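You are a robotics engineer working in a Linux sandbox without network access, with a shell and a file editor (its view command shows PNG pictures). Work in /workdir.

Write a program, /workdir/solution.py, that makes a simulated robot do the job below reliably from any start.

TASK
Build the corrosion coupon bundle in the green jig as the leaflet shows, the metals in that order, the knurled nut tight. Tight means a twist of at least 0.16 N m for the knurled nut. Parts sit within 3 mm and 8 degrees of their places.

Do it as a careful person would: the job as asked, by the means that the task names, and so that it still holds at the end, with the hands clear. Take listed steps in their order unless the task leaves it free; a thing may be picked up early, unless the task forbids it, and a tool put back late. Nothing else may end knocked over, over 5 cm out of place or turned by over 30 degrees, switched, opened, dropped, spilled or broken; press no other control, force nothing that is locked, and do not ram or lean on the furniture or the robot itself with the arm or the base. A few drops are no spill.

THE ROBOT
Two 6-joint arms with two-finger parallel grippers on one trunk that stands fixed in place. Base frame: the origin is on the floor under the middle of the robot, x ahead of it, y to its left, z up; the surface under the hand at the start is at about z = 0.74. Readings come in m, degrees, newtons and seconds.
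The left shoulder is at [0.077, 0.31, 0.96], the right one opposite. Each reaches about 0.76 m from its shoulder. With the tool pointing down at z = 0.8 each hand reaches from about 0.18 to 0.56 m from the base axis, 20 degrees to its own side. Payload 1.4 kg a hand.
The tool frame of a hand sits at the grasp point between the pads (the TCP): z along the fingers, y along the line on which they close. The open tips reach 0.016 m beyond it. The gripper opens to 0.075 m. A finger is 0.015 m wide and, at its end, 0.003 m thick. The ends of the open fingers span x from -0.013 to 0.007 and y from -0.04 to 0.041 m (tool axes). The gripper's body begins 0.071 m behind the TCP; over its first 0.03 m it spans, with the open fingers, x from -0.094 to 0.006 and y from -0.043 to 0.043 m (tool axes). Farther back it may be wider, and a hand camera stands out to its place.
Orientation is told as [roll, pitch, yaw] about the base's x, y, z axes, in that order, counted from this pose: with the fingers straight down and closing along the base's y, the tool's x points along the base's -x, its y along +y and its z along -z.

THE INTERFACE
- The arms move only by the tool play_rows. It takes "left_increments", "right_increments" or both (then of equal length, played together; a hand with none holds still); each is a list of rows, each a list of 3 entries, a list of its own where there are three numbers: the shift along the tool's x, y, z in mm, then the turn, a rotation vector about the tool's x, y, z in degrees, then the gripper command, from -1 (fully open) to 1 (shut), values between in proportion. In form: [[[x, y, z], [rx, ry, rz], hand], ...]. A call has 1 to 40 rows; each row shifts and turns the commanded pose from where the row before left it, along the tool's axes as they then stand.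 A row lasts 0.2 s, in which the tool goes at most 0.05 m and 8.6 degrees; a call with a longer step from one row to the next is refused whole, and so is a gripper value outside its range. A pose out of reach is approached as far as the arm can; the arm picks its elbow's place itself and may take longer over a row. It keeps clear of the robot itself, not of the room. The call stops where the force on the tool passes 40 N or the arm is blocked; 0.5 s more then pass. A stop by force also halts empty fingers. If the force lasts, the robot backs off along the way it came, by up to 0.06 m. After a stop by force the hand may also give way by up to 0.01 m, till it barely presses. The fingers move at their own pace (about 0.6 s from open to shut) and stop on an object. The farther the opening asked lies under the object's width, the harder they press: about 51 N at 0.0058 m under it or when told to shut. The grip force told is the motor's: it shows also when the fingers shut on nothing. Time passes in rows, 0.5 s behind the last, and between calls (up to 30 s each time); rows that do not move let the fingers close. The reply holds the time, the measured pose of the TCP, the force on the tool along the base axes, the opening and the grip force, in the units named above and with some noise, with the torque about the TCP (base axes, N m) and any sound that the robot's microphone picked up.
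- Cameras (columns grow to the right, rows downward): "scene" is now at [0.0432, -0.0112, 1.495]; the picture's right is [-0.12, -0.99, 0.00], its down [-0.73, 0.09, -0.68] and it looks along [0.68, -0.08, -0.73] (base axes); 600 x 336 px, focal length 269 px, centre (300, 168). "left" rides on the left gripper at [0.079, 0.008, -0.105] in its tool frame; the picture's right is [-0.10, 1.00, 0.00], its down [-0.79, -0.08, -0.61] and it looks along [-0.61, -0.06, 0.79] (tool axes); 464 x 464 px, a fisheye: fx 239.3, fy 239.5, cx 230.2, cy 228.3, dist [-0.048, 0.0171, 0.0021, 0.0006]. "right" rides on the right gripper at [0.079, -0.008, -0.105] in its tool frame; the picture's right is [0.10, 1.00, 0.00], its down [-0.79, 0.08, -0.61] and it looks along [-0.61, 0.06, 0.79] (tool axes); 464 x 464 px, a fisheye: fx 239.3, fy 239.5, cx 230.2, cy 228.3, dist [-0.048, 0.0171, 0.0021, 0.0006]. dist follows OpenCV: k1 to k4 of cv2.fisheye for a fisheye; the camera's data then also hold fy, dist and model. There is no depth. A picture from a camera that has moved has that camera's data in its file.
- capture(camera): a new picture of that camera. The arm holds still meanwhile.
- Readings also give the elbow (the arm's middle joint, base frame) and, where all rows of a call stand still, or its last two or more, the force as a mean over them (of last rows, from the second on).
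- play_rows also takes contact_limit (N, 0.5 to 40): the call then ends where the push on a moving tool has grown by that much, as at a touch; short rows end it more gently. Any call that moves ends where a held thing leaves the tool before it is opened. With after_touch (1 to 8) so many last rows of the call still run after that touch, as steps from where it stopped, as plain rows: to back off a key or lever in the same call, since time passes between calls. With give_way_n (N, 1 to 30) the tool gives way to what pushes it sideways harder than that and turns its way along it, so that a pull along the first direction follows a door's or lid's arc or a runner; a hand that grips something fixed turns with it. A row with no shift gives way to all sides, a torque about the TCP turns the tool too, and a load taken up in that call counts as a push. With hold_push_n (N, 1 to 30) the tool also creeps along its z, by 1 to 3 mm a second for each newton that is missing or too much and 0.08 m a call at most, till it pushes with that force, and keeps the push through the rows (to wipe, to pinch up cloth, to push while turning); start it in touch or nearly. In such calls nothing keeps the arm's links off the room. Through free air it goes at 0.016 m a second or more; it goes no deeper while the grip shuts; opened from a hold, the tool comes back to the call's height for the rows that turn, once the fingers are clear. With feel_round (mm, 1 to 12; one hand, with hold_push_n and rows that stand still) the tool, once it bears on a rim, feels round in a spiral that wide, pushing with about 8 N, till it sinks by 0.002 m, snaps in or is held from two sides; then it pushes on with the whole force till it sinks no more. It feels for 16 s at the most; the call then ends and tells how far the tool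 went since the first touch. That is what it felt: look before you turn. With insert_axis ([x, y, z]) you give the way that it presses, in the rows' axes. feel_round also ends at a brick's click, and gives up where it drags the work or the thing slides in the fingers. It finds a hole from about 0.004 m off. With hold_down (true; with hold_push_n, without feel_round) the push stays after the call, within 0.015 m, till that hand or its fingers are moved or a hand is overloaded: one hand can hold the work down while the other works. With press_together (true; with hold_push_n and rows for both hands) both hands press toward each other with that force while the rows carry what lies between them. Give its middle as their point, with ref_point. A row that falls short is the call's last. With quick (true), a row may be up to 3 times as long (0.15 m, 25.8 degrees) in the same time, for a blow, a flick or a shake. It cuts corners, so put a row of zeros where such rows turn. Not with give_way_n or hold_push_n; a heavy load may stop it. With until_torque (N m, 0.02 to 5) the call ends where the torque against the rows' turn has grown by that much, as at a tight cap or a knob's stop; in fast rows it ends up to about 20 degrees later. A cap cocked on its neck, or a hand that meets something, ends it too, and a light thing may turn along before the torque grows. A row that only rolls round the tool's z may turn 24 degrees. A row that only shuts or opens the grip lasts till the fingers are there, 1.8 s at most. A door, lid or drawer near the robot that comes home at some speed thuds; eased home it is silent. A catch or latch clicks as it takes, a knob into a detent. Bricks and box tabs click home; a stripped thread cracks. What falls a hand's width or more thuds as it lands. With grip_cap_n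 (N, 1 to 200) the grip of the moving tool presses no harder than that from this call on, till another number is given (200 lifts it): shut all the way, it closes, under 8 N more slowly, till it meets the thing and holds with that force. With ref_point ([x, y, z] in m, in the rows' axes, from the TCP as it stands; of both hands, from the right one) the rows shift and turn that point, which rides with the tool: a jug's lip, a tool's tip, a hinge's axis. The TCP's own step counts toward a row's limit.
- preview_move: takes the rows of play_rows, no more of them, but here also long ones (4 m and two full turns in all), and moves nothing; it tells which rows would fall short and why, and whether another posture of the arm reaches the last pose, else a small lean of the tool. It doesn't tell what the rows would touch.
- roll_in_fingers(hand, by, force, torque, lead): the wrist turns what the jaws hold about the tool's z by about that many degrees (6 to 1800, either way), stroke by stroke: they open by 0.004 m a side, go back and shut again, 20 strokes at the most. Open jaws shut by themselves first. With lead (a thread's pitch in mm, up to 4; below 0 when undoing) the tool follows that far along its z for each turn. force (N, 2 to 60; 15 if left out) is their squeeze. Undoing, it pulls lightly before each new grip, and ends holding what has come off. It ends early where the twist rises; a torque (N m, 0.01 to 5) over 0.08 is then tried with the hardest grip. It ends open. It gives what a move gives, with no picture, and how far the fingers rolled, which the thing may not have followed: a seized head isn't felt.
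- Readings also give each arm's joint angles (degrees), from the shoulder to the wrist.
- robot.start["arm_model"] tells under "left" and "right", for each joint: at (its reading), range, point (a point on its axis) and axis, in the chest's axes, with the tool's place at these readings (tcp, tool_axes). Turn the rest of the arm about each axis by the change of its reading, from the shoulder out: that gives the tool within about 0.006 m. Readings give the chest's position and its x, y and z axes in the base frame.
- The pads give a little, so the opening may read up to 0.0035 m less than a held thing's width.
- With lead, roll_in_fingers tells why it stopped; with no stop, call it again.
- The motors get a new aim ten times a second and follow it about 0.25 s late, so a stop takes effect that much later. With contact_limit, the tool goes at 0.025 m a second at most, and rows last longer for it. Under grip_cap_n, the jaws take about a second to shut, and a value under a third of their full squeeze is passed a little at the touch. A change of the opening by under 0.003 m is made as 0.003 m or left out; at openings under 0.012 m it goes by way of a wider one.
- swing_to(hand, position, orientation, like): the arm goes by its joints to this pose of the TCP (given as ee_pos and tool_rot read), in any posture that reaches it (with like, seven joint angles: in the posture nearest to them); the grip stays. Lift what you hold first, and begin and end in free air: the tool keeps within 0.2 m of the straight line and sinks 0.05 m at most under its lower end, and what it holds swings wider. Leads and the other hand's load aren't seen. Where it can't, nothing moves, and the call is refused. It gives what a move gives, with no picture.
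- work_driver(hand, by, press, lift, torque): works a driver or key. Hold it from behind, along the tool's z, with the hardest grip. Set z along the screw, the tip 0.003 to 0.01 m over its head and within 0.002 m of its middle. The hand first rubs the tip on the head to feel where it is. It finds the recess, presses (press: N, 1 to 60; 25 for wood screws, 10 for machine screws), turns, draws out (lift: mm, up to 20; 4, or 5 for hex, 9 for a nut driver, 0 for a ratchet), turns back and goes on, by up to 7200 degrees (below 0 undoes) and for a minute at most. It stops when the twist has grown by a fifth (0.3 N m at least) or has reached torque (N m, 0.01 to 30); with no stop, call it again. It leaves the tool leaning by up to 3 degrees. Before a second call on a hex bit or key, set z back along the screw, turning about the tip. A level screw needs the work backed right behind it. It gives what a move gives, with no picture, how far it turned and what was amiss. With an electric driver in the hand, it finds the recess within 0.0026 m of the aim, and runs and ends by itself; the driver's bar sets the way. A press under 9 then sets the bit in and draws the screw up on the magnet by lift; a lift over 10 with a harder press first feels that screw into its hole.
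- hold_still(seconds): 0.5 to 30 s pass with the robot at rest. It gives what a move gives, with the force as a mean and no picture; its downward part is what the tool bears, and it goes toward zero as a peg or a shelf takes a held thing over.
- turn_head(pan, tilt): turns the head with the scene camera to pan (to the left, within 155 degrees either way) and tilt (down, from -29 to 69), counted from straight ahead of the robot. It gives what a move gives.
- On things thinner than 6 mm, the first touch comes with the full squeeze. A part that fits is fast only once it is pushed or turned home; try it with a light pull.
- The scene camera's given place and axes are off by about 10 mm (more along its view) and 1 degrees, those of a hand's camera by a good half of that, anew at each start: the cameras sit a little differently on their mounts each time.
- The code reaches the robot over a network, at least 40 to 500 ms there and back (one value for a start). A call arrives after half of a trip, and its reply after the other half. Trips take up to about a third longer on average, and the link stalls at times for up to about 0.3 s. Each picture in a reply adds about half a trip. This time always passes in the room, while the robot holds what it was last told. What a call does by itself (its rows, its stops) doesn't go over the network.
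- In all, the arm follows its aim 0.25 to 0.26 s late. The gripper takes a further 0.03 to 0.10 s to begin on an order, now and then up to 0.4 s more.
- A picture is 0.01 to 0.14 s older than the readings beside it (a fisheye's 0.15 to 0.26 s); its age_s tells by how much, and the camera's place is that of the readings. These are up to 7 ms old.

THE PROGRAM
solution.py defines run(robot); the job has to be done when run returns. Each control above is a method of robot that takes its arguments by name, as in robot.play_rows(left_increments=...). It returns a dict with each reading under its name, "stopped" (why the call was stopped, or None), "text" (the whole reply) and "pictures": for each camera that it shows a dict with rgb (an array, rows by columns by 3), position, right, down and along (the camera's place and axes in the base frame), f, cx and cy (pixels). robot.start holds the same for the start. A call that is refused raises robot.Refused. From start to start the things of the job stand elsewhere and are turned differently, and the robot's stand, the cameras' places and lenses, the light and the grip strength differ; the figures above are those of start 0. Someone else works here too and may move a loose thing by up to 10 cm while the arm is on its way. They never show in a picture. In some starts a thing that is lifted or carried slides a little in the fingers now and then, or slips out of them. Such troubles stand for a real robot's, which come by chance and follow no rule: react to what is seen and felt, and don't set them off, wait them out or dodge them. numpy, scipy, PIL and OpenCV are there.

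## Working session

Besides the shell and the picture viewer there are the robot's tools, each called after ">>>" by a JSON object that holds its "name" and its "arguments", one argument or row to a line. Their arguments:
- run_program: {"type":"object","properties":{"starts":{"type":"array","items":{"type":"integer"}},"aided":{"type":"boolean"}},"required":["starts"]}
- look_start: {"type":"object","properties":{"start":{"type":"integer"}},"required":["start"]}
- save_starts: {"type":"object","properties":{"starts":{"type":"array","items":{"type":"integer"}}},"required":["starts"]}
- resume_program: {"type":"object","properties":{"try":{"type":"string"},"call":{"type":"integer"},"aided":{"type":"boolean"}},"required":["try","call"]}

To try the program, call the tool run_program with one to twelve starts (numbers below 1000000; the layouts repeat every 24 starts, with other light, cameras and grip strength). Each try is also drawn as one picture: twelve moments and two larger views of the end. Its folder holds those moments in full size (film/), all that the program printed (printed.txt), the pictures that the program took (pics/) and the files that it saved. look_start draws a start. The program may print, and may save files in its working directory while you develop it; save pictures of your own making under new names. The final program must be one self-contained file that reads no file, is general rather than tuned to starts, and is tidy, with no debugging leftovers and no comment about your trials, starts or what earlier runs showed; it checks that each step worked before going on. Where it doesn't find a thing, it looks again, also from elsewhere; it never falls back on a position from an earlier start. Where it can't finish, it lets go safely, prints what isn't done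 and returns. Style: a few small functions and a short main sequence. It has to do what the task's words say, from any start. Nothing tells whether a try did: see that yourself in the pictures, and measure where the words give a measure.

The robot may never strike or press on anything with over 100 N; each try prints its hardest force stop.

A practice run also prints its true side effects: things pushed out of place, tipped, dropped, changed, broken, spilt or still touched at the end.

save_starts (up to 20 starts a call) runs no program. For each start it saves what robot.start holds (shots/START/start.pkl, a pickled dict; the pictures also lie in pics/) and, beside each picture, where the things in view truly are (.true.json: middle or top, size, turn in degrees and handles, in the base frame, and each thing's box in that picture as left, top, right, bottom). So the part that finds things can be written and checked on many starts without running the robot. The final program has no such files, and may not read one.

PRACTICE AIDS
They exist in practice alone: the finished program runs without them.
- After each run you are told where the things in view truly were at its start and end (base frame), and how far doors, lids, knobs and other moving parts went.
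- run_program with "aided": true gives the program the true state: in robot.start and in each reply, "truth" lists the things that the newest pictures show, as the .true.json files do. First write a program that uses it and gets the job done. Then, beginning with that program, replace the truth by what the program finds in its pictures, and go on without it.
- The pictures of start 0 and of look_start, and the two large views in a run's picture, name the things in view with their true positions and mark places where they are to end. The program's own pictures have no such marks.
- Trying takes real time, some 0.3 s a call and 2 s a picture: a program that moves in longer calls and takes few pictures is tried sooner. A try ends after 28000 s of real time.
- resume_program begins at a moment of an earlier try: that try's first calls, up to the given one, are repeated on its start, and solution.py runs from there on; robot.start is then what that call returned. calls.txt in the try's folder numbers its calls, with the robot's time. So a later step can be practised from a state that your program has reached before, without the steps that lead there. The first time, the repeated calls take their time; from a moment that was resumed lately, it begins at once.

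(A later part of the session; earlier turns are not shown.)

>>> {"name": "run_program", "arguments": {
  "starts": [49,50,51,54,57,61,62,67],
  "aided": true
}}

```text
start 49: the program ran to its end; ended at 77 s after 42 calls; force stops 0; side effects: none; picture: runs/021_start49/film.png
truly, at the start (base frame, m): tie rod middle [0.511, -0.125, 0.79], turned -90.0 degrees; end plate middle [0.511, -0.185, 0.766], turned 0.0 degrees; copper coupon middle [0.511, 0.235, 0.766], turned 0.0 degrees; spacer middle [0.521, -0.468, 0.744], turned 165.0 degrees; lead coupon middle [0.511, 0.119, 0.766], turned 0.0 degrees; spacer middle [0.427, -0.085, 0.744], turned 135.0 degrees; brass coupon middle [0.511, 0.351, 0.766], turned 0.0 degrees; iron coupon middle [0.511, 0.177, 0.766], turned 0.0 degrees; spacer middle [0.41, 0.012, 0.744], turned 55.0 degrees; aluminium coupon middle [0.511, 0.293, 0.766], turned 0.0 degrees; end plate middle [0.511, -0.243, 0.766], turned 0.0 degrees; knurled nut middle [0.398, -0.283, 0.746], turned -117.0 degrees
truly, at the end (base frame, m): tie rod middle [0.511, -0.125, 0.79], turned -90.0 degrees; end plate middle [0.511, -0.185, 0.766], turned 0.0 degrees; spacer middle [0.635, -0.072, 0.744], turned -125.0 degrees; copper coupon middle [0.511, 0.235, 0.766], turned 0.0 degrees; spacer middle [0.521, -0.468, 0.744], turned 165.0 degrees; lead coupon middle [0.511, 0.119, 0.766], turned 0.0 degrees; spacer middle [0.427, -0.085, 0.744], turned 135.0 degrees; brass coupon middle [0.511, 0.351, 0.766], turned 0.0 degrees; iron coupon middle [0.511, 0.177, 0.766], turned 0.0 degrees; spacer middle [0.41, 0.012, 0.744], turned 55.0 degrees; aluminium coupon middle [0.511, 0.293, 0.766], turned 0.0 degrees; spacer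 middle [0.633, 0.008, 0.744], turned 66.0 degrees; end plate middle [0.511, -0.243, 0.766], turned 0.0 degrees; knurled nut middle [0.398, -0.283, 0.746], turned -117.0 degrees
Traceback (most recent call last):
  File "solution.py", line 1658, in run
    f(Recorder(robot))
    ~^^^^^^^^^^^^^^^^^
  File "solution.py", line 1587, in run
    checkpoint(arms, kit, steps, wanted)  #DEV
    ~~~~~~~~~~^^^^^^^^^^^^^^^^^^^^^^^^^^
  File "solution.py", line 1682, in checkpoint
    pickle.dump((root, seen), open(f"cp_{len(LOG) - 1}.pkl", "wb"))
    ~~~~~~~~~~~^^^^^^^^^^^^^^^^^^^^^^^^^^^^^^^^^^^^^^^^^^^^^^^^^^^^
_pickle.PicklingError: Can't pickle <class '<run_path>.View'>: import of module '<run_path>' failed

calls 43 real s 66 cpu 10

start 50: the program ran to its end; ended at 81 s after 42 calls; force stops 0; side effects: none; picture: runs/021_start50/film.png
truly, at the start (base frame, m): tie rod middle [0.511, -0.125, 0.79], turned -90.0 degrees; end plate middle [0.511, -0.185, 0.766], turned 0.0 degrees; copper coupon middle [0.511, 0.235, 0.766], turned 0.0 degrees; spacer middle [0.565, -0.346, 0.744], turned 141.0 degrees; lead coupon middle [0.511, 0.119, 0.766], turned 0.0 degrees; brass coupon middle [0.511, 0.351, 0.766], turned 0.0 degrees; spacer middle [0.341, 0.343, 0.744], turned 20.0 degrees; iron coupon middle [0.511, 0.177, 0.766], turned 0.0 degrees; spacer middle [0.351, 0.106, 0.744], turned -114.0 degrees; aluminium coupon middle [0.511, 0.293, 0.766], turned 0.0 degrees; spacer middle [0.518, 0.469, 0.744], turned -106.0 degrees; end plate middle [0.511, -0.243, 0.766], turned 0.0 degrees; knurled nut middle [0.378, -0.162, 0.746], turned 164.0 degrees
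truly, at the end (base frame, m): tie rod middle [0.511, -0.125, 0.79], turned -90.0 degrees; end plate middle [0.511, -0.185, 0.766], turned 0.0 degrees; spacer middle [0.588, 0.051, 0.744], turned -132.0 degrees; copper coupon middle [0.511, 0.235, 0.766], turned 0.0 degrees; lead coupon middle [0.511, 0.119, 0.766], turned 0.0 degrees; spacer middle [0.65, -0.286, 0.744], turned 72.0 degrees; brass coupon middle [0.511, 0.351, 0.766], turned 0.0 degrees; spacer middle [0.341, 0.343, 0.744], turned 20.0 degrees; iron coupon middle [0.511, 0.177, 0.766], turned 0.0 degrees; spacer middle [0.351, 0.106, 0.744], turned -114.0 degrees; aluminium coupon middle [0.511, 0.293, 0.766], turned 0.0 degrees; spacer middle [0.518, 0.469, 0.744], turned -106.0 degrees; end plate middle [0.511, -0.243, 0.766], turned 0.0 degrees; knurled nut middle [0.378, -0.162, 0.746], turned 164.0 degrees
Traceback (most recent call last):
  File "solution.py", line 1658, in run
    f(Recorder(robot))
    ~^^^^^^^^^^^^^^^^^
  File "solution.py", line 1587, in run
    checkpoint(arms, kit, steps, wanted)  #DEV
    ~~~~~~~~~~^^^^^^^^^^^^^^^^^^^^^^^^^^
  File "solution.py", line 1682, in checkpoint
    pickle.dump((root, seen), open(f"cp_{len(LOG) - 1}.pkl", "wb"))
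    ~~~~~~~~~~~^^^^^^^^^^^^^^^^^^^^^^^^^^^^^^^^^^^^^^^^^^^^^^^^^^^^
_pickle.PicklingError: Can't pickle <class '<run_path>.View'>: import of module '<run_path>' failed

calls 43 real s 69 cpu 10

start 51: the program ran to its end; ended at 83 s after 42 calls; force stops 0; side effects: none; picture: runs/021_start51/film.png
truly, at the start (base frame, m): tie rod middle [0.511, -0.075, 0.79], turned -90.0 degrees; end plate middle [0.511, -0.135, 0.766], turned 0.0 degrees; copper coupon middle [0.511, 0.285, 0.766], turned 0.0 degrees; spacer middle [0.463, 0.112, 0.744], turned -14.0 degrees; lead coupon middle [0.511, 0.169, 0.766], turned 0.0 degrees; spacer middle [0.365, -0.243, 0.744], turned -146.0 degrees; brass coupon middle [0.511, 0.401, 0.766], turned 0.0 degrees; spacer middle [0.415, 0.022, 0.744], turned 67.0 degrees; iron coupon middle [0.511, 0.227, 0.766], turned 0.0 degrees; spacer middle [0.363, 0.063, 0.744], turned 147.0 degrees; aluminium coupon middle [0.511, 0.343, 0.766], turned 0.0 degrees; spacer middle [0.39, 0.235, 0.744], turned 154.0 degrees; end plate middle [0.511, -0.193, 0.766], turned 0.0 degrees; knurled nut middle [0.3, -0.19, 0.746], turned -98.0 degrees
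truly, at the end (base frame, m): tie rod middle [0.511, -0.075, 0.79], turned -90.0 degrees; end plate middle [0.511, -0.135, 0.766], turned 0.0 degrees; spacer middle [0.66, -0.169, 0.744], turned -109.0 degrees; copper coupon middle [0.511, 0.285, 0.766], turned 0.0 degrees; spacer middle [0.463, 0.112, 0.744], turned -14.0 degrees; lead coupon middle [0.511, 0.169, 0.766], turned 0.0 degrees; spacer middle [0.365, -0.243, 0.744], turned -146.0 degrees; brass coupon middle [0.511, 0.401, 0.766], turned 0.0 degrees; spacer middle [0.415, 0.022, 0.744], turned 67.0 degrees; iron coupon middle [0.511, 0.227, 0.766], turned 0.0 degrees; spacer middle [0.363, 0.063, 0.744], turned 147.0 degrees; aluminium coupon middle [0.511, 0.343, 0.766], turned 0.0 degrees; spacer middle [0.39, 0.235, 0.744], turned 154.0 degrees; end plate middle [0.511, -0.193, 0.766], turned 0.0 degrees; knurled nut middle [0.3, -0.19, 0.746], turned -98.0 degrees
Traceback (most recent call last):
  File "solution.py", line 1658, in run
    f(Recorder(robot))
    ~^^^^^^^^^^^^^^^^^
  File "solution.py", line 1587, in run
    checkpoint(arms, kit, steps, wanted)  #DEV
    ~~~~~~~~~~^^^^^^^^^^^^^^^^^^^^^^^^^^
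  File "solution.py", line 1682, in checkpoint
    pickle.dump((root, seen), open(f"cp_{len(LOG) - 1}.pkl", "wb"))
    ~~~~~~~~~~~^^^^^^^^^^^^^^^^^^^^^^^^^^^^^^^^^^^^^^^^^^^^^^^^^^^^
_pickle.PicklingError: Can't pickle <class '<run_path>.View'>: import of module '<run_path>' failed

calls 43 real s 69 cpu 10

start 54: the program ran to its end; ended at 74 s after 42 calls; force stops 0; side effects: none; picture: runs/021_start54/film.png
truly, at the start (base frame, m): tie rod middle [0.511, -0.225, 0.79], turned -90.0 degrees; end plate middle [0.511, -0.285, 0.766], turned 0.0 degrees; copper coupon middle [0.511, 0.135, 0.766], turned 0.0 degrees; lead coupon middle [0.511, 0.019, 0.766], turned 0.0 degrees; brass coupon middle [0.511, 0.251, 0.766], turned 0.0 degrees; spacer middle [0.35, 0.166, 0.744], turned -149.0 degrees; iron coupon middle [0.511, 0.077, 0.766], turned 0.0 degrees; aluminium coupon middle [0.511, 0.193, 0.766], turned 0.0 degrees; spacer middle [0.403, -0.082, 0.744], turned 175.0 degrees; end plate middle [0.511, -0.343, 0.766], turned 0.0 degrees; knurled nut middle [0.447, -0.494, 0.746], turned -168.0 degrees
truly, at the end (base frame, m): tie rod middle [0.511, -0.225, 0.79], turned -90.0 degrees; end plate middle [0.511, -0.285, 0.766], turned 0.0 degrees; spacer middle [0.617, -0.096, 0.744], turned -168.0 degrees; copper coupon middle [0.511, 0.135, 0.766], turned 0.0 degrees; spacer middle [0.592, -0.216, 0.744], turned -56.0 degrees; lead coupon middle [0.511, 0.019, 0.766], turned 0.0 degrees; spacer middle [0.69, -0.017, 0.744], turned 109.0 degrees; brass coupon middle [0.511, 0.251, 0.766], turned 0.0 degrees; spacer middle [0.35, 0.166, 0.744], turned -149.0 degrees; iron coupon middle [0.511, 0.077, 0.766], turned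 0.0 degrees; spacer middle [0.614, 0.214, 0.744], turned -121.0 degrees; aluminium coupon middle [0.511, 0.193, 0.766], turned 0.0 degrees; spacer middle [0.403, -0.082, 0.744], turned 175.0 degrees; end plate middle [0.511, -0.343, 0.766], turned 0.0 degrees; knurled nut middle [0.447, -0.494, 0.746], turned -168.0 degrees
Traceback (most recent call last):
  File "solution.py", line 1658, in run
    f(Recorder(robot))
    ~^^^^^^^^^^^^^^^^^
  File "solution.py", line 1587, in run
    checkpoint(arms, kit, steps, wanted)  #DEV
    ~~~~~~~~~~^^^^^^^^^^^^^^^^^^^^^^^^^^
  File "solution.py", line 1682, in checkpoint
    pickle.dump((root, seen), open(f"cp_{len(LOG) - 1}.pkl", "wb"))
    ~~~~~~~~~~~^^^^^^^^^^^^^^^^^^^^^^^^^^^^^^^^^^^^^^^^^^^^^^^^^^^^
_pickle.PicklingError: Can't pickle <class '<run_path>.View'>: import of module '<run_path>' failed

calls 43 real s 66 cpu 10

start 57: the program ran to its end; ended at 81 s after 42 calls; force stops 0; side effects: none; picture: runs/021_start57/film.png
truly, at the start (base frame, m): tie rod middle [0.511, -0.225, 0.79], turned -90.0 degrees; end plate middle [0.511, -0.285, 0.766], turned 0.0 degrees; copper coupon middle [0.511, 0.135, 0.766], turned 0.0 degrees; lead coupon middle [0.511, 0.019, 0.766], turned 0.0 degrees; brass coupon middle [0.511, 0.251, 0.766], turned 0.0 degrees; spacer middle [0.429, 0.307, 0.744], turned 153.0 degrees; iron coupon middle [0.511, 0.077, 0.766], turned 0.0 degrees; aluminium coupon middle [0.511, 0.193, 0.766], turned 0.0 degrees; spacer middle [0.497, 0.345, 0.744], turned 108.0 degrees; end plate middle [0.511, -0.343, 0.766], turned 0.0 degrees; knurled nut middle [0.324, -0.216, 0.746], turned 101.0 degrees
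truly, at the end (base frame, m): tie rod middle [0.511, -0.225, 0.79], turned -90.0 degrees; end plate middle [0.511, -0.285, 0.766], turned 0.0 degrees; spacer middle [0.667, -0.191, 0.744], turned 158.0 degrees; copper coupon middle [0.511, 0.135, 0.766], turned 0.0 degrees; spacer middle [0.683, -0.247, 0.744], turned -32.0 degrees; lead coupon middle [0.511, 0.019, 0.766], turned 0.0 degrees; spacer middle [0.634, -0.388, 0.744], turned -177.0 degrees; brass coupon middle [0.511, 0.251, 0.766], turned 0.0 degrees; spacer middle [0.429, 0.307, 0.744], turned 153.0 degrees; iron coupon middle [0.511, 0.077, 0.766], turned 0.0 degrees; spacer middle [0.637, -0.006, 0.744], turned 53.0 degrees; aluminium coupon middle [0.511, 0.193, 0.766], turned 0.0 degrees; spacer middle [0.497, 0.345, 0.744], turned 108.0 degrees; end plate middle [0.511, -0.343, 0.766], turned 0.0 degrees; knurled nut middle [0.324, -0.216, 0.746], turned 101.0 degrees
Traceback (most recent call last):
  File "solution.py", line 1658, in run
    f(Recorder(robot))
    ~^^^^^^^^^^^^^^^^^
  File "solution.py", line 1587, in run
    checkpoint(arms, kit, steps, wanted)  #DEV
    ~~~~~~~~~~^^^^^^^^^^^^^^^^^^^^^^^^^^
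  File "solution.py", line 1682, in checkpoint
    pickle.dump((root, seen), open(f"cp_{len(LOG) - 1}.pkl", "wb"))
    ~~~~~~~~~~~^^^^^^^^^^^^^^^^^^^^^^^^^^^^^^^^^^^^^^^^^^^^^^^^^^^^
_pickle.PicklingError: Can't pickle <class '<run_path>.View'>: import of module '<run_path>' failed

calls 43 real s 69 cpu 10

start 61: the program ran to its end; ended at 95 s after 42 calls; force stops 0; side effects: none; picture: runs/021_start61/film.png
truly, at the start (base frame, m): tie rod middle [0.511, -0.225, 0.79], turned -90.0 degrees; end plate middle [0.511, -0.285, 0.766], turned 0.0 degrees; copper coupon middle [0.511, 0.135, 0.766], turned 0.0 degrees; lead coupon middle [0.511, 0.019, 0.766], turned 0.0 degrees; spacer middle [0.444, -0.156, 0.744], turned 104.0 degrees; brass coupon middle [0.511, 0.251, 0.766], turned 0.0 degrees; spacer middle [0.316, 0.19, 0.744], turned -173.0 degrees; iron coupon middle [0.511, 0.077, 0.766], turned 0.0 degrees; spacer middle [0.421, 0.267, 0.744], turned 157.0 degrees; aluminium coupon middle [0.511, 0.193, 0.766], turned 0.0 degrees; end plate middle [0.511, -0.343, 0.766], turned 0.0 degrees; knurled nut middle [0.779, -0.332, 0.746], turned -2.0 degrees
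truly, at the end (base frame, m): tie rod middle [0.511, -0.225, 0.79], turned -90.0 degrees; end plate middle [0.511, -0.285, 0.766], turned 0.0 degrees; spacer middle [0.511, -0.174, 0.744], turned 56.0 degrees; copper coupon middle [0.511, 0.135, 0.766], turned 0.0 degrees; spacer middle [0.586, -0.053, 0.744], turned -134.0 degrees; lead coupon middle [0.511, 0.019, 0.766], turned 0.0 degrees; spacer middle [0.444, -0.156, 0.744], turned 104.0 degrees; brass coupon middle [0.511, 0.251, 0.766], turned 0.0 degrees; spacer middle [0.316, 0.19, 0.744], turned -173.0 degrees; iron coupon middle [0.511, 0.077, 0.766], turned 0.0 degrees; spacer middle [0.421, 0.267, 0.744], turned 157.0 degrees; aluminium coupon middle [0.511, 0.193, 0.766], turned 0.0 degrees; end plate middle [0.511, -0.343, 0.766], turned 0.0 degrees; knurled nut middle [0.779, -0.332, 0.746], turned -2.0 degrees
Traceback (most recent call last):
  File "solution.py", line 1658, in run
    f(Recorder(robot))
    ~^^^^^^^^^^^^^^^^^
  File "solution.py", line 1587, in run
    checkpoint(arms, kit, steps, wanted)  #DEV
    ~~~~~~~~~~^^^^^^^^^^^^^^^^^^^^^^^^^^
  File "solution.py", line 1682, in checkpoint
    pickle.dump((root, seen), open(f"cp_{len(LOG) - 1}.pkl", "wb"))
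    ~~~~~~~~~~~^^^^^^^^^^^^^^^^^^^^^^^^^^^^^^^^^^^^^^^^^^^^^^^^^^^^
_pickle.PicklingError: Can't pickle <class '<run_path>.View'>: import of module '<run_path>' failed

calls 43 real s 72 cpu 11

start 62: the program ran to its end; ended at 88 s after 42 calls; force stops 0; side effects: none; picture: runs/021_start62/film.png
truly, at the start (base frame, m): tie rod middle [0.511, -0.225, 0.79], turned -90.0 degrees; end plate middle [0.511, -0.285, 0.766], turned 0.0 degrees; spacer middle [0.385, -0.356, 0.744], turned 38.0 degrees; copper coupon middle [0.511, 0.135, 0.766], turned 0.0 degrees; lead coupon middle [0.511, 0.019, 0.766], turned 0.0 degrees; spacer middle [0.584, -0.404, 0.744], turned 59.0 degrees; brass coupon middle [0.511, 0.251, 0.766], turned 0.0 degrees; iron coupon middle [0.511, 0.077, 0.766], turned 0.0 degrees; spacer middle [0.398, 0.121, 0.744], turned 55.0 degrees; aluminium coupon middle [0.511, 0.193, 0.766], turned 0.0 degrees; end plate middle [0.511, -0.343, 0.766], turned 0.0 degrees; knurled nut middle [0.636, -0.244, 0.746], turned -78.0 degrees
truly, at the end (base frame, m): tie rod middle [0.511, -0.225, 0.79], turned -90.0 degrees; end plate middle [0.511, -0.285, 0.766], turned 0.0 degrees; spacer middle [0.385, -0.356, 0.744], turned 38.0 degrees; copper coupon middle [0.511, 0.135, 0.766], turned 0.0 degrees; spacer middle [0.604, 0.026, 0.744], turned -124.0 degrees; lead coupon middle [0.511, 0.019, 0.766], turned 0.0 degrees; spacer middle [0.584, -0.404, 0.744], turned 59.0 degrees; brass coupon middle [0.511, 0.251, 0.766], turned 0.0 degrees; spacer middle [0.622, -0.199, 0.744], turned -49.0 degrees; iron coupon middle [0.511, 0.077, 0.766], turned 0.0 degrees; spacer middle [0.398, 0.121, 0.744], turned 55.0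 degrees; aluminium coupon middle [0.511, 0.193, 0.766], turned 0.0 degrees; spacer middle [0.588, 0.184, 0.744], turned -15.0 degrees; end plate middle [0.511, -0.343, 0.766], turned 0.0 degrees; knurled nut middle [0.636, -0.244, 0.746], turned -78.0 degrees
Traceback (most recent call last):
  File "solution.py", line 1658, in run
    f(Recorder(robot))
    ~^^^^^^^^^^^^^^^^^
  File "solution.py", line 1587, in run
    checkpoint(arms, kit, steps, wanted)  #DEV
    ~~~~~~~~~~^^^^^^^^^^^^^^^^^^^^^^^^^^
  File "solution.py", line 1682, in checkpoint
    pickle.dump((root, seen), open(f"cp_{len(LOG) - 1}.pkl", "wb"))
    ~~~~~~~~~~~^^^^^^^^^^^^^^^^^^^^^^^^^^^^^^^^^^^^^^^^^^^^^^^^^^^^
_pickle.PicklingError: Can't pickle <class '<run_path>.View'>: import of module '<run_path>' failed

calls 43 real s 70 cpu 11

start 67: the program ran to its end; ended at 72 s after 42 calls; force stops 0; side effects: none; picture: runs/021_start67/film.png
truly, at the start (base frame, m): tie rod middle [0.511, -0.275, 0.79], turned -90.0 degrees; end plate middle [0.511, -0.335, 0.766], turned 0.0 degrees; copper coupon middle [0.511, 0.085, 0.766], turned 0.0 degrees; lead coupon middle [0.511, -0.031, 0.766], turned 0.0 degrees; brass coupon middle [0.511, 0.201, 0.766], turned 0.0 degrees; iron coupon middle [0.511, 0.027, 0.766], turned 0.0 degrees; spacer middle [0.406, -0.103, 0.744], turned 44.0 degrees; aluminium coupon middle [0.511, 0.143, 0.766], turned 0.0 degrees; spacer middle [0.373, 0.22, 0.744], turned -78.0 degrees; end plate middle [0.511, -0.393, 0.766], turned 0.0 degrees; knurled nut middle [0.631, -0.273, 0.746], turned 42.0 degrees
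truly, at the end (base frame, m): tie rod middle [0.511, -0.275, 0.79], turned -90.0 degrees; end plate middle [0.511, -0.335, 0.766], turned 0.0 degrees; copper coupon middle [0.511, 0.085, 0.766], turned 0.0 degrees; spacer middle [0.618, -0.182, 0.744], turned 134.0 degrees; lead coupon middle [0.511, -0.031, 0.766], turned 0.0 degrees; spacer middle [0.469, -0.082, 0.744], turned 55.0 degrees; brass coupon middle [0.511, 0.201, 0.766], turned 0.0 degrees; spacer middle [0.641, -0.04, 0.744], turned -107.0 degrees; iron coupon middle [0.511, 0.027, 0.766], turned 0.0 degrees; spacer middle [0.406, -0.103, 0.744], turned 44.0 degrees; aluminium coupon middle [0.511, 0.143, 0.766], turned 0.0 degrees; spacer middle [0.373, 0.22, 0.744], turned -78.0 degrees; end plate middle [0.511, -0.393, 0.766], turned 0.0 degrees; knurled nut middle [0.631, -0.273, 0.746], turned 42.0 degrees
Traceback (most recent call last):
  File "solution.py", line 1658, in run
    f(Recorder(robot))
    ~^^^^^^^^^^^^^^^^^
  File "solution.py", line 1587, in run
    checkpoint(arms, kit, steps, wanted)  #DEV
    ~~~~~~~~~~^^^^^^^^^^^^^^^^^^^^^^^^^^
  File "solution.py", line 1682, in checkpoint
    pickle.dump((root, seen), open(f"cp_{len(LOG) - 1}.pkl", "wb"))
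    ~~~~~~~~~~~^^^^^^^^^^^^^^^^^^^^^^^^^^^^^^^^^^^^^^^^^^^^^^^^^^^^
_pickle.PicklingError: Can't pickle <class '<run_path>.View'>: import of module '<run_path>' failed

calls 43 real s 65 cpu 10
```

```bash
cd /workdir && ls && wc -l src/*.py && cat src/dev.py && cat inject.py && cat build.py
```

```text
__pycache__
ba.pkl
ba.py
build.py
cam.py
dc.py
de.py
de2.py
de3.py
drops.py
dropset.pkl
dropset.py
dv.py
dv2.py
dv3.py
e1.py
e2.py
e3.py
ecommon.py
ed.py
ex.py
fing.py
fing2.py
inject.py
kin.py
lag.pkl
lagdata.py
leaf.py
lib.py
mk.py
mkres.py
mont.py
n1.py
n2.py
n3.py
n4.py
ncommon.py
nonut.py
pics
reach.py
runs
seat.py
shots
show.py
solution.py
src
src_v1
src_v2
src_v3
st1.py
st2.py
start0
t1.py
t10.py
t11.py
t12.py
t2.py
t3.py
t4.py
t5.py
t6.py
t7.py
t8.py
t9.py
tp.py
tr.py
und.py
v
zoom.py
  102 src/dev.py
  285 src/p1_geometry.py
  114 src/p2_kit.py
  326 src/p3_arm.py
  202 src/p4_parts.py
   85 src/p4b_search.py
  415 src/p5_task.py
  169 src/p6_nut.py
 1698 total


import pickle, os, sys, time, traceback
np.set_printoptions(precision=1, suppress=True, linewidth=200)
LOG, KEPT, NOTES = [], [], []
DEV_NUT = True
FOUND = []


def truth_of(arm, P):
    things = LOG[-1][2].get("truth") or []
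    if not things: return ""
    jig = JIG_TRUE
    for t in things:
        if t["name"] == "tie rod" and not JIG_TRUE and t["centre"][2] < 0.792: JIG_TRUE.extend([0.505, round((t["centre"][1] + 0.125) / 0.05) * 0.05, 0.74])
    if not JIG_TRUE: return ""
    t = min(things, key=lambda t: np.linalg.norm(np.array(t["centre"]) - jig - apply(P, UP * t["size"][2] / 2)))
    return "true-est %s %s tilt %s" % (t["name"][:5], (np.array(t["centre"]) - jig - apply(P, UP * t["size"][2] / 2)) / MM, t.get("tilt"))
JIG_TRUE = []


def note(*a):
    NOTES.append(f"[{len(LOG) - 1}] " + " ".join(str(x) for x in a))
    if os.environ.get("ECHO"):
        print(NOTES[-1])


def keep(arm, view, outline=None):
    n = len(LOG) - 1
    if arm is None:
        if KEPT: KEPT[-1]["outlines"].append(view.pixels(outline[:, 0]))
        return
    if not KEPT or KEPT[-1]["n"] != n:
        KEPT.append(dict(n=n, side=arm.side, q=arm.q.copy(), width=arm.width, mount=arm.mount.copy(), outlines=[], frame=arm.chain.frame))
    KEPT[-1].update(T=view.T.copy(), free=np.packbits(view.free))
    if outline is not None:
        KEPT[-1]["outlines"].append(view.pixels(outline[:, 0]))


class Recorder:
    def __init__(s, robot):
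        s.robot, s.start, s.Refused = robot, robot.start, robot.Refused
        LOG.append(("start", {}, robot.start))

    def __getattr__(s, name):
        def call(**k):
            r = getattr(s.robot, name)(**k)
            LOG.append((name, k, r))
            return r
        return call


def dump():
    pickle.dump((LOG, KEPT), open("log.pkl", "wb"))
    open("notes.txt", "w").write("\n".join(NOTES) + "\n")


def recorded(f):
    def run(robot):
        t = time.time()
        try:
            f(Recorder(robot))
        except Exception:
            note(traceback.format_exc())
            print(traceback.format_exc()[-900:])
        finally:
            dump()
            print("calls", len(LOG), "real s", round(time.time() - t), "cpu", round(time.process_time()))
    return run


def freeze(o, seen):
    if isinstance(o, (Arm, Chain, Errors, Kit, Part)):
        if id(o) not in seen:
            seen[id(o)] = None
            seen[id(o)] = (type(o).__name__, {k: freeze(v, seen) for k, v in o.__dict__.items() if k not in ("robot", "reply")})
        return {"__ref": id(o)}
    if isinstance(o, type): return {"__type": o.__name__}
    if isinstance(o, list): return [freeze(x, seen) for x in o]
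    return o


def checkpoint(*state):
    seen = {}
    root = freeze(list(state), seen)
    pickle.dump((root, seen), open(f"cp_{len(LOG) - 1}.pkl", "wb"))
    note("CHECKPOINT", round([l for l in LOG if "t" in l[2]][-1][2]["t"]))
    open("notes.txt", "w").write("\n".join(NOTES) + "\n")


def restore(path, robot):
    root, seen = pickle.load(open(path, "rb"))
    objs = {k: object.__new__(globals()[v[0]]) for k, v in seen.items()}
    def thaw(o):
        if isinstance(o, dict) and "__ref" in o: return objs[o["__ref"]]
        if isinstance(o, dict) and "__type" in o: return globals()[o["__type"]]
        if isinstance(o, list): return [thaw(x) for x in o]
        return o
    for k, v in seen.items():
        objs[k].__dict__.update({n: thaw(x) for n, x in v[1].items()})
        if isinstance(objs[k], Arm): objs[k].robot = robot
    return thaw(root)
DEV_NUT = False
_play, _fit_part = Arm.play, fit_part
INJ = dict(rnd=None, armed=False)


def play_with_drop(self, aims, step=0.035, rest=0, **options):
    if INJ["armed"] and self.held and step == 0.035 and len(aims) > 3:
        INJ["armed"] = False
        full = self.rows(aims, step)
        k = int(INJ["rnd"].integers(2, max(3, len(full) - 3)))
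        full = full[:k + 2]
        self.read(self.robot.play_rows(**{self.side + "_increments": [r if i < k else [r[0], r[1], -1.0] for i, (_, r) in enumerate(full)]}))
        self.aim = self.q.copy() if self.reply["stopped"] else full[-1][0]
        note("INJECT", self.held.name, self.T[:3, 3] / MM)
        raise Mislaid("dropped")
    return _play(self, aims, step, rest, **options)


def fit_part(arms, kit, wanted):
    if INJ["rnd"] is None:
        INJ["rnd"] = np.random.default_rng(int(abs(arms[0].robot.start["left_ee_pos"][0]) * 1e4) + INJ_SEED)
    INJ["armed"] = INJ["rnd"].random() < (0.8 if wanted is Nut or isinstance(wanted, Rod) else 0.35)
    try:
        _fit_part(arms, kit, wanted)
    except (Trouble, arms[0].robot.Refused) as t:
        note("FAILED", wanted.name, repr(t))
        if isinstance(wanted, Rod): raise Trouble("no rod")
        for a in arms:
            a.held = None
            a.set_opening(WIDE)
        kit.loose = [p for p in kit.loose if not p.astray or p.__setattr__("astray", False) is None]


Arm.play = play_with_drop
INJ_SEED = 0
import sys,glob,re
# build.py final | build.py dev [extra.py]
parts=''.join(open(f).read() for f in sorted(glob.glob('/workdir/src/p*.py')))
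if sys.argv[1]=='final':
    parts=''.join(l for l in parts.splitlines(True) if '#DEV' not in l)
else:
    parts+=open('/workdir/src/dev.py').read()+''.join(open(f).read() for f in sys.argv[2:])+'\nrun = recorded(run)\n'
open('/workdir/solution.py','w').write(parts)
compile(parts,'solution.py','exec'); print(len(parts.splitlines()),'lines')
```

```bash
cd /workdir && cat src/p1_geometry.py src/p2_kit.py
```

```text
from collections import namedtuple
from itertools import islice, product

import cv2
import numpy as np
from scipy.linalg import block_diag
from scipy.ndimage import gaussian_filter1d
from scipy.spatial.transform import Rotation

MM = 1e-3
DEG = np.pi / 180
TABLE_Z = 0.74
UP = np.array([0.0, 0.0, 1.0])


class Trouble(Exception):
    """A step that cannot be finished."""


class Mislaid(Trouble):
    """A part is not where it was thought to be."""


# ---------------------------------------------------------------- geometry

def pose(R=None, p=(0, 0, 0)):
    T = np.eye(4)
    if R is not None:
        T[:3, :3] = R
    T[:3, 3] = p
    return T


def turn(vector):
    return cv2.Rodrigues(np.asarray(vector, float))[0]


def turn_of(R):
    return Rotation.from_matrix(R).as_rotvec()


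def inv(T):
    return pose(T[:3, :3].T, -T[:3, :3].T @ T[:3, 3])


def apply(T, points):
    return np.asarray(points, float) @ T[:3, :3].T + T[:3, 3]


def shifted(T, by):
    return pose(T[:3, :3], T[:3, 3] + by)


def nudged(T, x):
    """T shifted by x[:3] and turned about its own origin by x[3:6]."""
    return pose(turn(x[3:6]) @ T[:3, :3], T[:3, 3] + x[:3])


def gap(A, B):
    """The nudge that takes pose B to pose A."""
    return np.r_[A[:3, 3] - B[:3, 3], turn_of(A[:3, :3] @ B[:3, :3].T)]


def unit(v):
    return v / (np.linalg.norm(v, axis=-1, keepdims=True) + 1e-12)


def heading(angle):
    return np.array([np.cos(angle), np.sin(angle), 0.0])


def yaw_of(P):
    return np.arctan2(P[1, 0], P[0, 0])


def upright(place, yaw=0.0):
    return pose(turn(UP * yaw), place)


def wrap(angle, period=2 * np.pi):
    return (angle + period / 2) % period - period / 2


def tool_axes(yaw, lean, roll=0.0):
    """Fingers leaning from straight down towards the heading yaw."""
    return turn(UP * yaw) @ turn([0, -lean, 0]) @ turn(UP * roll) @ np.diag([-1.0, 1.0, -1.0])


# ---------------------------------------------------------------- pictures

class View:
    """A picture, its lens and the pose T of its camera."""

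    def __init__(self, picture):
        self.rgb = np.asarray(picture["rgb"], np.float32)
        axes = np.array([picture["right"], picture["down"], picture["along"]], float).T
        self.T = pose(Rotation.from_matrix(axes).as_matrix(), picture["position"])
        self.f = np.array([picture["f"], picture.get("fy", picture["f"])])
        self.c = np.array([picture["cx"], picture["cy"]])
        self.k = picture.get("dist")
        self.free = np.ones(self.rgb.shape[:2], np.uint8)
        if self.k is not None:
            v, u = np.indices(self.free.shape)
            self.free[np.hypot(u - self.c[0], v - self.c[1]) > 1.04 * self.f[0]] = 0
        self.free[:3] = self.free[-3:] = self.free[:, :3] = self.free[:, -3:] = 0

    def stretch(self, angle):
        a, k = angle * angle, self.k
        return 1 + a * (k[0] + a * (k[1] + a * (k[2] + a * k[3])))

    def lens(self, X):
        if self.k is None:
            return X[..., :2] / np.maximum(X[..., 2:], 1e-3) * self.f + self.c
        r = np.hypot(X[..., 0], X[..., 1]) + 1e-12
        angle = np.minimum(np.arctan2(r, X[..., 2]), 1.6)
        return X[..., :2] * (angle * self.stretch(angle) / r)[..., None] * self.f + self.c

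    def pixels(self, points, T=None):
        return self.lens(apply(inv(self.T if T is None else T), points))

    def rays(self, uv):
        m = (np.asarray(uv, float) - self.c) / self.f
        depth = np.ones(m.shape[:-1] + (1,))
        if self.k is not None:
            angle = radius = np.linalg.norm(m, axis=-1, keepdims=True) + 1e-12
            for _ in range(6):
                angle = radius / self.stretch(angle)
            m, depth = m * np.sin(angle) / radius, np.cos(angle)
        return unit(np.concatenate([m, depth], -1)) @ self.T[:3, :3].T

    def on_level(self, uv, z):
        rays = self.rays(uv)
        return self.T[:3, 3] + rays * (z - self.T[2, 3]) / np.minimum(rays[..., 2:], -1e-3)

    def sample(self, uv, image=None, how=cv2.INTER_LINEAR):
        image = self.rgb if image is None else image
        flat = np.asarray(uv, np.float32).reshape(-1, 2)
        padded = np.resize(flat, (len(flat) // 512 + 1, 512, 2))
        values = cv2.remap(image, padded, None, how).reshape((-1,) + image.shape[2:])
        return values[:len(flat)].reshape(np.shape(uv)[:-1] + image.shape[2:])

    def shows(self, uv):
        return self.sample(uv, self.free, cv2.INTER_NEAREST) > 0

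    def hide(self, points, margin=3):
        """Leave out of use the part of the picture behind the hull of these points."""
        hull = cv2.convexHull(np.round(self.pixels(points)).astype(np.int32))
        cv2.fillConvexPoly(self.free, hull, 0)
        cv2.polylines(self.free, [hull], True, 0, 2 * margin)


# An outline is an array of edge samples: a point and the edge's direction there.

def line(a, b, n, trim=0.06):
    a, b = np.asarray(a, float), np.asarray(b, float)
    points = a + np.linspace(trim, 1 - trim, n)[:, None] * (b - a)
    return np.stack([points, np.tile(unit(b - a), (n, 1))], 1)


def loop(corners, z, spacing):
    pairs = zip(corners, np.roll(corners, -1, 0))
    return np.vstack([line([*a, z], [*b, z], max(3, int(np.linalg.norm(b - a) / spacing)), 0.12 / max(1, np.linalg.norm(b - a) / 0.025))
                      for a, b in pairs])


def arc(centre, radius, n, middle=0.0, span=2 * np.pi):
    a = middle + span * ((np.arange(n) + 0.5) / n - 0.5)
    out = np.c_[np.cos(a), np.sin(a), 0 * a]
    return np.stack([np.asarray(centre) + radius * out, np.cross(UP, out)], 1)


def flanks(foot, top, radius, eye, n):
    """The two sides of a cylinder as seen from eye."""
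    side = radius * unit(np.cross(np.subtract(top, foot), np.subtract(foot, eye)))
    return np.vstack([line(foot - side, top - side, n, 0), line(top + side, foot + side, n, 0)])


def placed(T, outline):
    return np.stack([apply(T, outline[:, 0]), outline[:, 1] @ T[:3, :3].T], 1)


def rectangle(x0, x1, y0, y1):
    return np.array([(x0, y0), (x1, y0), (x1, y1), (x0, y1)], float)


def drawn(view, outline):
    """Pixels of an outline and the normals to it in the picture."""
    uv = view.pixels(outline[:, 0])
    along = unit(view.pixels(outline[:, 0] + 1e-4 * outline[:, 1]) - uv)
    return uv, np.c_[-along[:, 1], along[:, 0]]


def find_edges(view, uv, normals, reach):
    """Per sample: distance along the normal to the best edge, its strength, its step in brightness."""
    steps = np.arange(-reach - 2, reach + 2.01, 0.5)
    along = np.c_[normals[:, 1], -normals[:, 0]]
    spots = uv[:, None] + steps[:, None] * normals[:, None]
    profile = sum(view.sample(spots + k * along[:, None]) for k in (-0.8, 0, 0.8)) / 3
    slope = 2 * gaussian_filter1d(profile, 1.2, axis=1, order=1)
    size = np.linalg.norm(slope, axis=2)
    peak = np.zeros(size.shape)
    peak[:, 4:-4] = (size[:, 4:-4] >= size[:, 5:-3]) & (size[:, 4:-4] > size[:, 3:-5])
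    peak *= size * np.exp(-0.5 * (steps / (0.7 * reach)) ** 2)
    rows, best = np.arange(len(uv)), np.clip(peak.argmax(1), 1, len(steps) - 2)
    a, b, c = (size[rows, best + k] for k in (-1, 0, 1))
    distance = steps[best] + 0.25 * (a - c) / np.minimum(a - 2 * b + c, -1e-6)
    return distance, b * (peak[rows, best] > 0), slope[rows, best].sum(1) / (np.sqrt(3) * b + 1e-6)


def fit_edges(shots, spread, x=None, reaches=(4, 3, 2, 2), faint=4.0):
    """Fit parameters x (prior: 0 +- spread) so that outlines lie on the pictures' edges.

    shots: pairs of a view and a function from x to the outline in the view's frame.
    Returns x, its covariance and the share of the samples that lie on an edge.
    """
    n = len(spread)
    x = np.r_[np.zeros(n) if x is None else x, 0.0]
    spread = np.r_[spread, 0.15]
    for reach in reaches:
        rows, errors, weights = [], [], []
        for view, outline_of in shots:
            uv, normals = drawn(view, outline_of(x[:n]))
            seen = view.shows(uv)
            if not seen.any():
                continue
            uv, normals = uv[seen], normals[seen]
            distance, strength, step = find_edges(view, uv, normals, reach)
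            moves = [((view.pixels(outline_of(x[:n] + d)[seen, 0]) - uv) * normals).sum(1) / 1e-3
                     for d in np.diag(spread[:n]) * 1e-3]
            rows.append(np.array(moves + [step * spread[n]]).T)
            errors.append(distance - step * x[n])
            weights.append(strength ** 2 / (strength ** 2 + (2 * faint) ** 2) * (strength > faint))
        if not rows:
            return x[:n], np.diag(spread[:n] ** 2), 0.0
        J, error, weight = np.vstack(rows), np.concatenate(errors), np.concatenate(weights)
        dx = np.zeros(n + 1)
        for width in reach * np.array([0.6, 0.4, 0.3, 0.2, 0.2]):
            w = weight / (1 + ((error - J @ dx) / width) ** 2) ** 2 / 0.4 ** 2
            H = J.T @ (J * w[:, None]) + np.eye(n + 1)
            dx = np.linalg.solve(H, J.T @ (w * error) - x / spread)
        x = x + dx * spread
    share = np.mean((np.abs(error - J @ dx) < 0.7) & (weight > 0))
    return x[:n], (np.linalg.inv(H) * np.outer(spread, spread))[:n, :n], share


def edge_maps(view, blur, where=1):
    """For eight directions of the normal, how much of an edge lies near each pixel."""
    smooth = cv2.GaussianBlur(view.rgb, (0, 0), 0.8)
    gx, gy = cv2.Sobel(smooth, cv2.CV_32F, 1, 0), cv2.Sobel(smooth, cv2.CV_32F, 0, 1)
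    maps = []
    for a in np.arange(8) * np.pi / 8:
        c, s = np.float32(np.cos(a)), np.float32(np.sin(a))
        m = np.linalg.norm(gx * c + gy * s, axis=2) - 1.5 * np.linalg.norm(gy * c - gx * s, axis=2)
        m = np.clip(m / 80, 0, 1) * view.free * where
        maps.append(cv2.GaussianBlur(m, (0, 0), blur) - cv2.GaussianBlur(m, (0, 0), 4 * blur))
    return np.array(maps)


def on_edges(view, maps, outline, pivot, nudges):
    """How well an outline lies on the edge maps after each of these nudges about a pivot."""
    normals = drawn(view, outline)[1]
    bins = np.round(np.arctan2(normals[:, 1], normals[:, 0]) / (np.pi / 8)).astype(int) % 8
    turns = Rotation.from_rotvec(-nudges[:, 3:]).as_matrix()
    uv = view.pixels((outline[:, 0] - pivot) @ turns + (pivot + nudges[:, :3])[:, None])
    uv = np.clip(np.round(uv).astype(int), 0, np.array(view.free.shape[::-1]) - 1)
    return maps[bins, uv[..., 1], uv[..., 0]].mean(1)


def search_pose(view, outline, spread, blurs=(4.0, 2.0, 1.0)):
    """The nudge of the camera, within about spread, that best lays an outline on the picture."""
    outline = outline[view.shows(view.pixels(outline[:, 0]))]
    if len(outline) < 10:
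        return np.zeros(6)
    outline = outline[::max(1, len(outline) // 150)]
    random, best = np.random.default_rng(0), np.zeros((1, 6))
    for level, blur in enumerate(blurs):
        maps = edge_maps(view, blur)
        for step in range(3):
            first = level == step == 0
            width = 1.0 if first else 0.35 * 0.72 ** (3 * level + step)
            tries = best[random.integers(len(best), size=3000 if first else 700)]
            tries = np.vstack([best, tries + random.normal(size=tries.shape) * spread * width])
            score = on_edges(view, maps, outline, view.T[:3, 3], -tries) * (1 - 0.004 * ((tries / spread) ** 2).sum(1))
            best = tries[np.argsort(-score)[:24 if level == 0 else 8]]
    return best[0]


# ---------------------------------------------------------------- the kit
# Kit frame: the origin is on the table under the jig's pocket, x away from the robot, y to its left.

JIG = rectangle(-40, 40, -55, 55) * MM
JIG_TOP = 20 * MM
RACKS = [rectangle(-45.7, 45.5, 89, 381) * MM, rectangle(-45.7, 45.5, -277, -93) * MM]
RACK_TOP = 14 * MM
PINS = np.array([[-16, -20.7, 0], [16, -20.7, 0]]) * MM
PIN_TOP = 90 * MM
POCKET = np.array([heading(k * np.pi / 3)[:2] for k in range(6)]) * 7.85 * MM
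PLATE = rectangle(-12.7, 12.7, -25.5, 25.5) * MM
COUPON_PEGS = [np.array([6, 119 + 58 * k, 24]) * MM for k in range(5)]
END_PLATE_PEGS = [np.array([6, -185 - 58 * k, 24]) * MM for k in range(2)]
PEGS = COUPON_PEGS + END_PLATE_PEGS
ROD_STAND = np.array([6, -125, 3]) * MM
POCKET_FLOOR = 8 * MM
ROD_TOP = 102 * MM
THREAD_START = 95.5 * MM
NUT_SEAT = 90.5 * MM


def box(corners, top, bottom=0.0):
    return [[*corners.min(0)[:2], bottom], [*corners.max(0)[:2], top]]


class Kit:
    """The fixed jig and racks, the parts that lie about, and those built in so far."""

    def __init__(self):
        self.loose, self.built = [], []
        self.pegs, self.first_views = PEGS, []

    def covers(self, place):
        """Whether this place of the table lies under the jig, a rack or one of their screw tabs."""
        for corners in [JIG] + RACKS:
            x, y = np.abs(place[:2] - corners.mean(0)) - np.ptp(corners, axis=0) / 2
            if max(x, y) < 2 * MM or (x < 20 * MM and abs(place[1] - corners[:, 1].mean()) < 10 * MM):
                return True
        return False

    def explains(self, part, P):
        """Whether what looks like this part at P is only another known part, a peg or the rod's stand."""
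        known = [other.middle() for other in self.loose + self.built if other is not part and other.kind == part.kind]
        if part.kind == "ring":
            known += [peg - UP * z * MM for peg in PEGS for z in (0, 6)] + [ROD_STAND + UP * 0.007]
        return any(np.linalg.norm(part.middle(P) - place) < 7 * MM for place in known)

    def boxes(self, but):
        """The lower and upper corners of boxes round everything on the table but these parts."""
        square = rectangle(-1, 1, -1, 1) * MM
        boxes = [box(JIG, JIG_TOP)] + [box(rack, RACK_TOP) for rack in RACKS]
        boxes += [box(square * [62, 9] + [0, corners[:, 1].mean()], 4 * MM) for corners in [JIG] + RACKS]
        boxes += [box(square * 2.3 + pin[:2], PIN_TOP) for pin in PINS]
        boxes += [box(square * half + peg[:2], peg[2] + top * MM) for peg in PEGS for half, top in ((6, 0), (2, 5))]
        hulls = [apply(part.P, part.hull()) for part in self.loose + self.built if part not in but]
        boxes = np.array(boxes + [box(hull, hull[:, 2].max(), hull[:, 2].min()) for hull in hulls])
        return boxes[:, :1], boxes[:, 1:]

    def clearance(self, points, but=()):
        """The least distance of the points from anything on the table, below 0 if inside."""
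        low, high = self.boxes(but)
        outside = np.maximum(low - points, points - high)
        return (np.linalg.norm(np.maximum(outside, 0), axis=2) + np.minimum(outside.max(2), 0)).min()

    def drop(self, points, but=()):
        """How far the points can sink before one meets the table or what is on it; below 0 if they are too low."""
        low, high = self.boxes(but)
        over = (np.maximum(low - points, points - high)[..., :2] < MM).all(2)
        return (points[:, 2] - (over * high[..., 2]).max(0)).min()

    def in_sight(self, part, eye):
        """Whether nothing on the table stands between the eye and the top of a part."""
        alike = [other for other in self.loose if np.linalg.norm((other.P - part.P)[:3, 3]) < 10 * MM]
        return self.clearance(np.linspace(apply(part.P, UP * part.height), eye, 60)[1:], alike) > 1.5 * MM

    def outline(self, eye):
        edges = [loop(JIG, JIG_TOP, 4 * MM)] + [loop(rack, RACK_TOP, 7 * MM) for rack in RACKS]
        edges += [flanks(pin + UP * 0.028, pin + UP * 0.084, 2.5 * MM, eye, 10) for pin in PINS]
        edges += [loop(PLATE[:, ::-1] + peg[:2], peg[2] + 3 * MM, 6 * MM) for peg in self.pegs]
        for side in (-1, 1):
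            if side * eye[1] > 0.085:
                edges.append(line([-0.04, side * 0.055, 0], [0.04, side * 0.055, 0], 12))
        outline = np.vstack(edges)
        return outline[np.linalg.norm(outline[:, 0] - eye, axis=1) < max(0.33, 2 * eye[2])]


def green_spots(view):
    """Centres of green patches, the largest first, each with its area in pixels."""
    rgb = cv2.GaussianBlur(view.rgb, (0, 0), 1)
    rgb = rgb / np.median(rgb[rgb.max(2) > 70], axis=0)
    green = (rgb[..., 1] > 1.5 * rgb[..., 0]) & (rgb[..., 1] > 1.12 * rgb[..., 2]) & (rgb[..., 1] > 0.25)
    green = cv2.morphologyEx(green.astype(np.uint8) * view.free, cv2.MORPH_CLOSE, np.ones((3, 3)))
    _, _, stats, centres = cv2.connectedComponentsWithStats(green)
    return [(centres[k], stats[k, 4]) for k in 1 + np.argsort(-stats[1:, 4])]


def kit_in_scene(view, kit):
    """The kit's pose in the frame of the view, or None."""
    def outline_at(x):
        return placed(pose(turn(UP * x[2]), [x[0], x[1], 0]), outline)

    outline = kit.outline(np.array([-0.45, 0, 0.75]))
    maps = edge_maps(view, 1.0).max(0)
    best = (0.3, None)
    for centre, area in green_spots(view)[:3]:
        spot = view.on_level(centre, JIG_TOP)
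        tries = [np.array([spot[0] + dx, spot[1], yaw * DEG]) for dx in (-0.004, 0, 0.004, 0.008) for yaw in range(-180, 180)]
        first = max(tries, key=lambda x: view.sample(view.pixels(outline_at(x)[:, 0]), maps).mean())
        x, _, share = fit_edges([(view, lambda x: outline_at(first + x))], [0.01, 0.01, 0.05], reaches=(3, 2, 2))
        if area > 100 and share > best[0]:
            best = (share, first + x)
    return None if best[1] is None else pose(turn(UP * best[1][2]), [*best[1][:2], 0])
```

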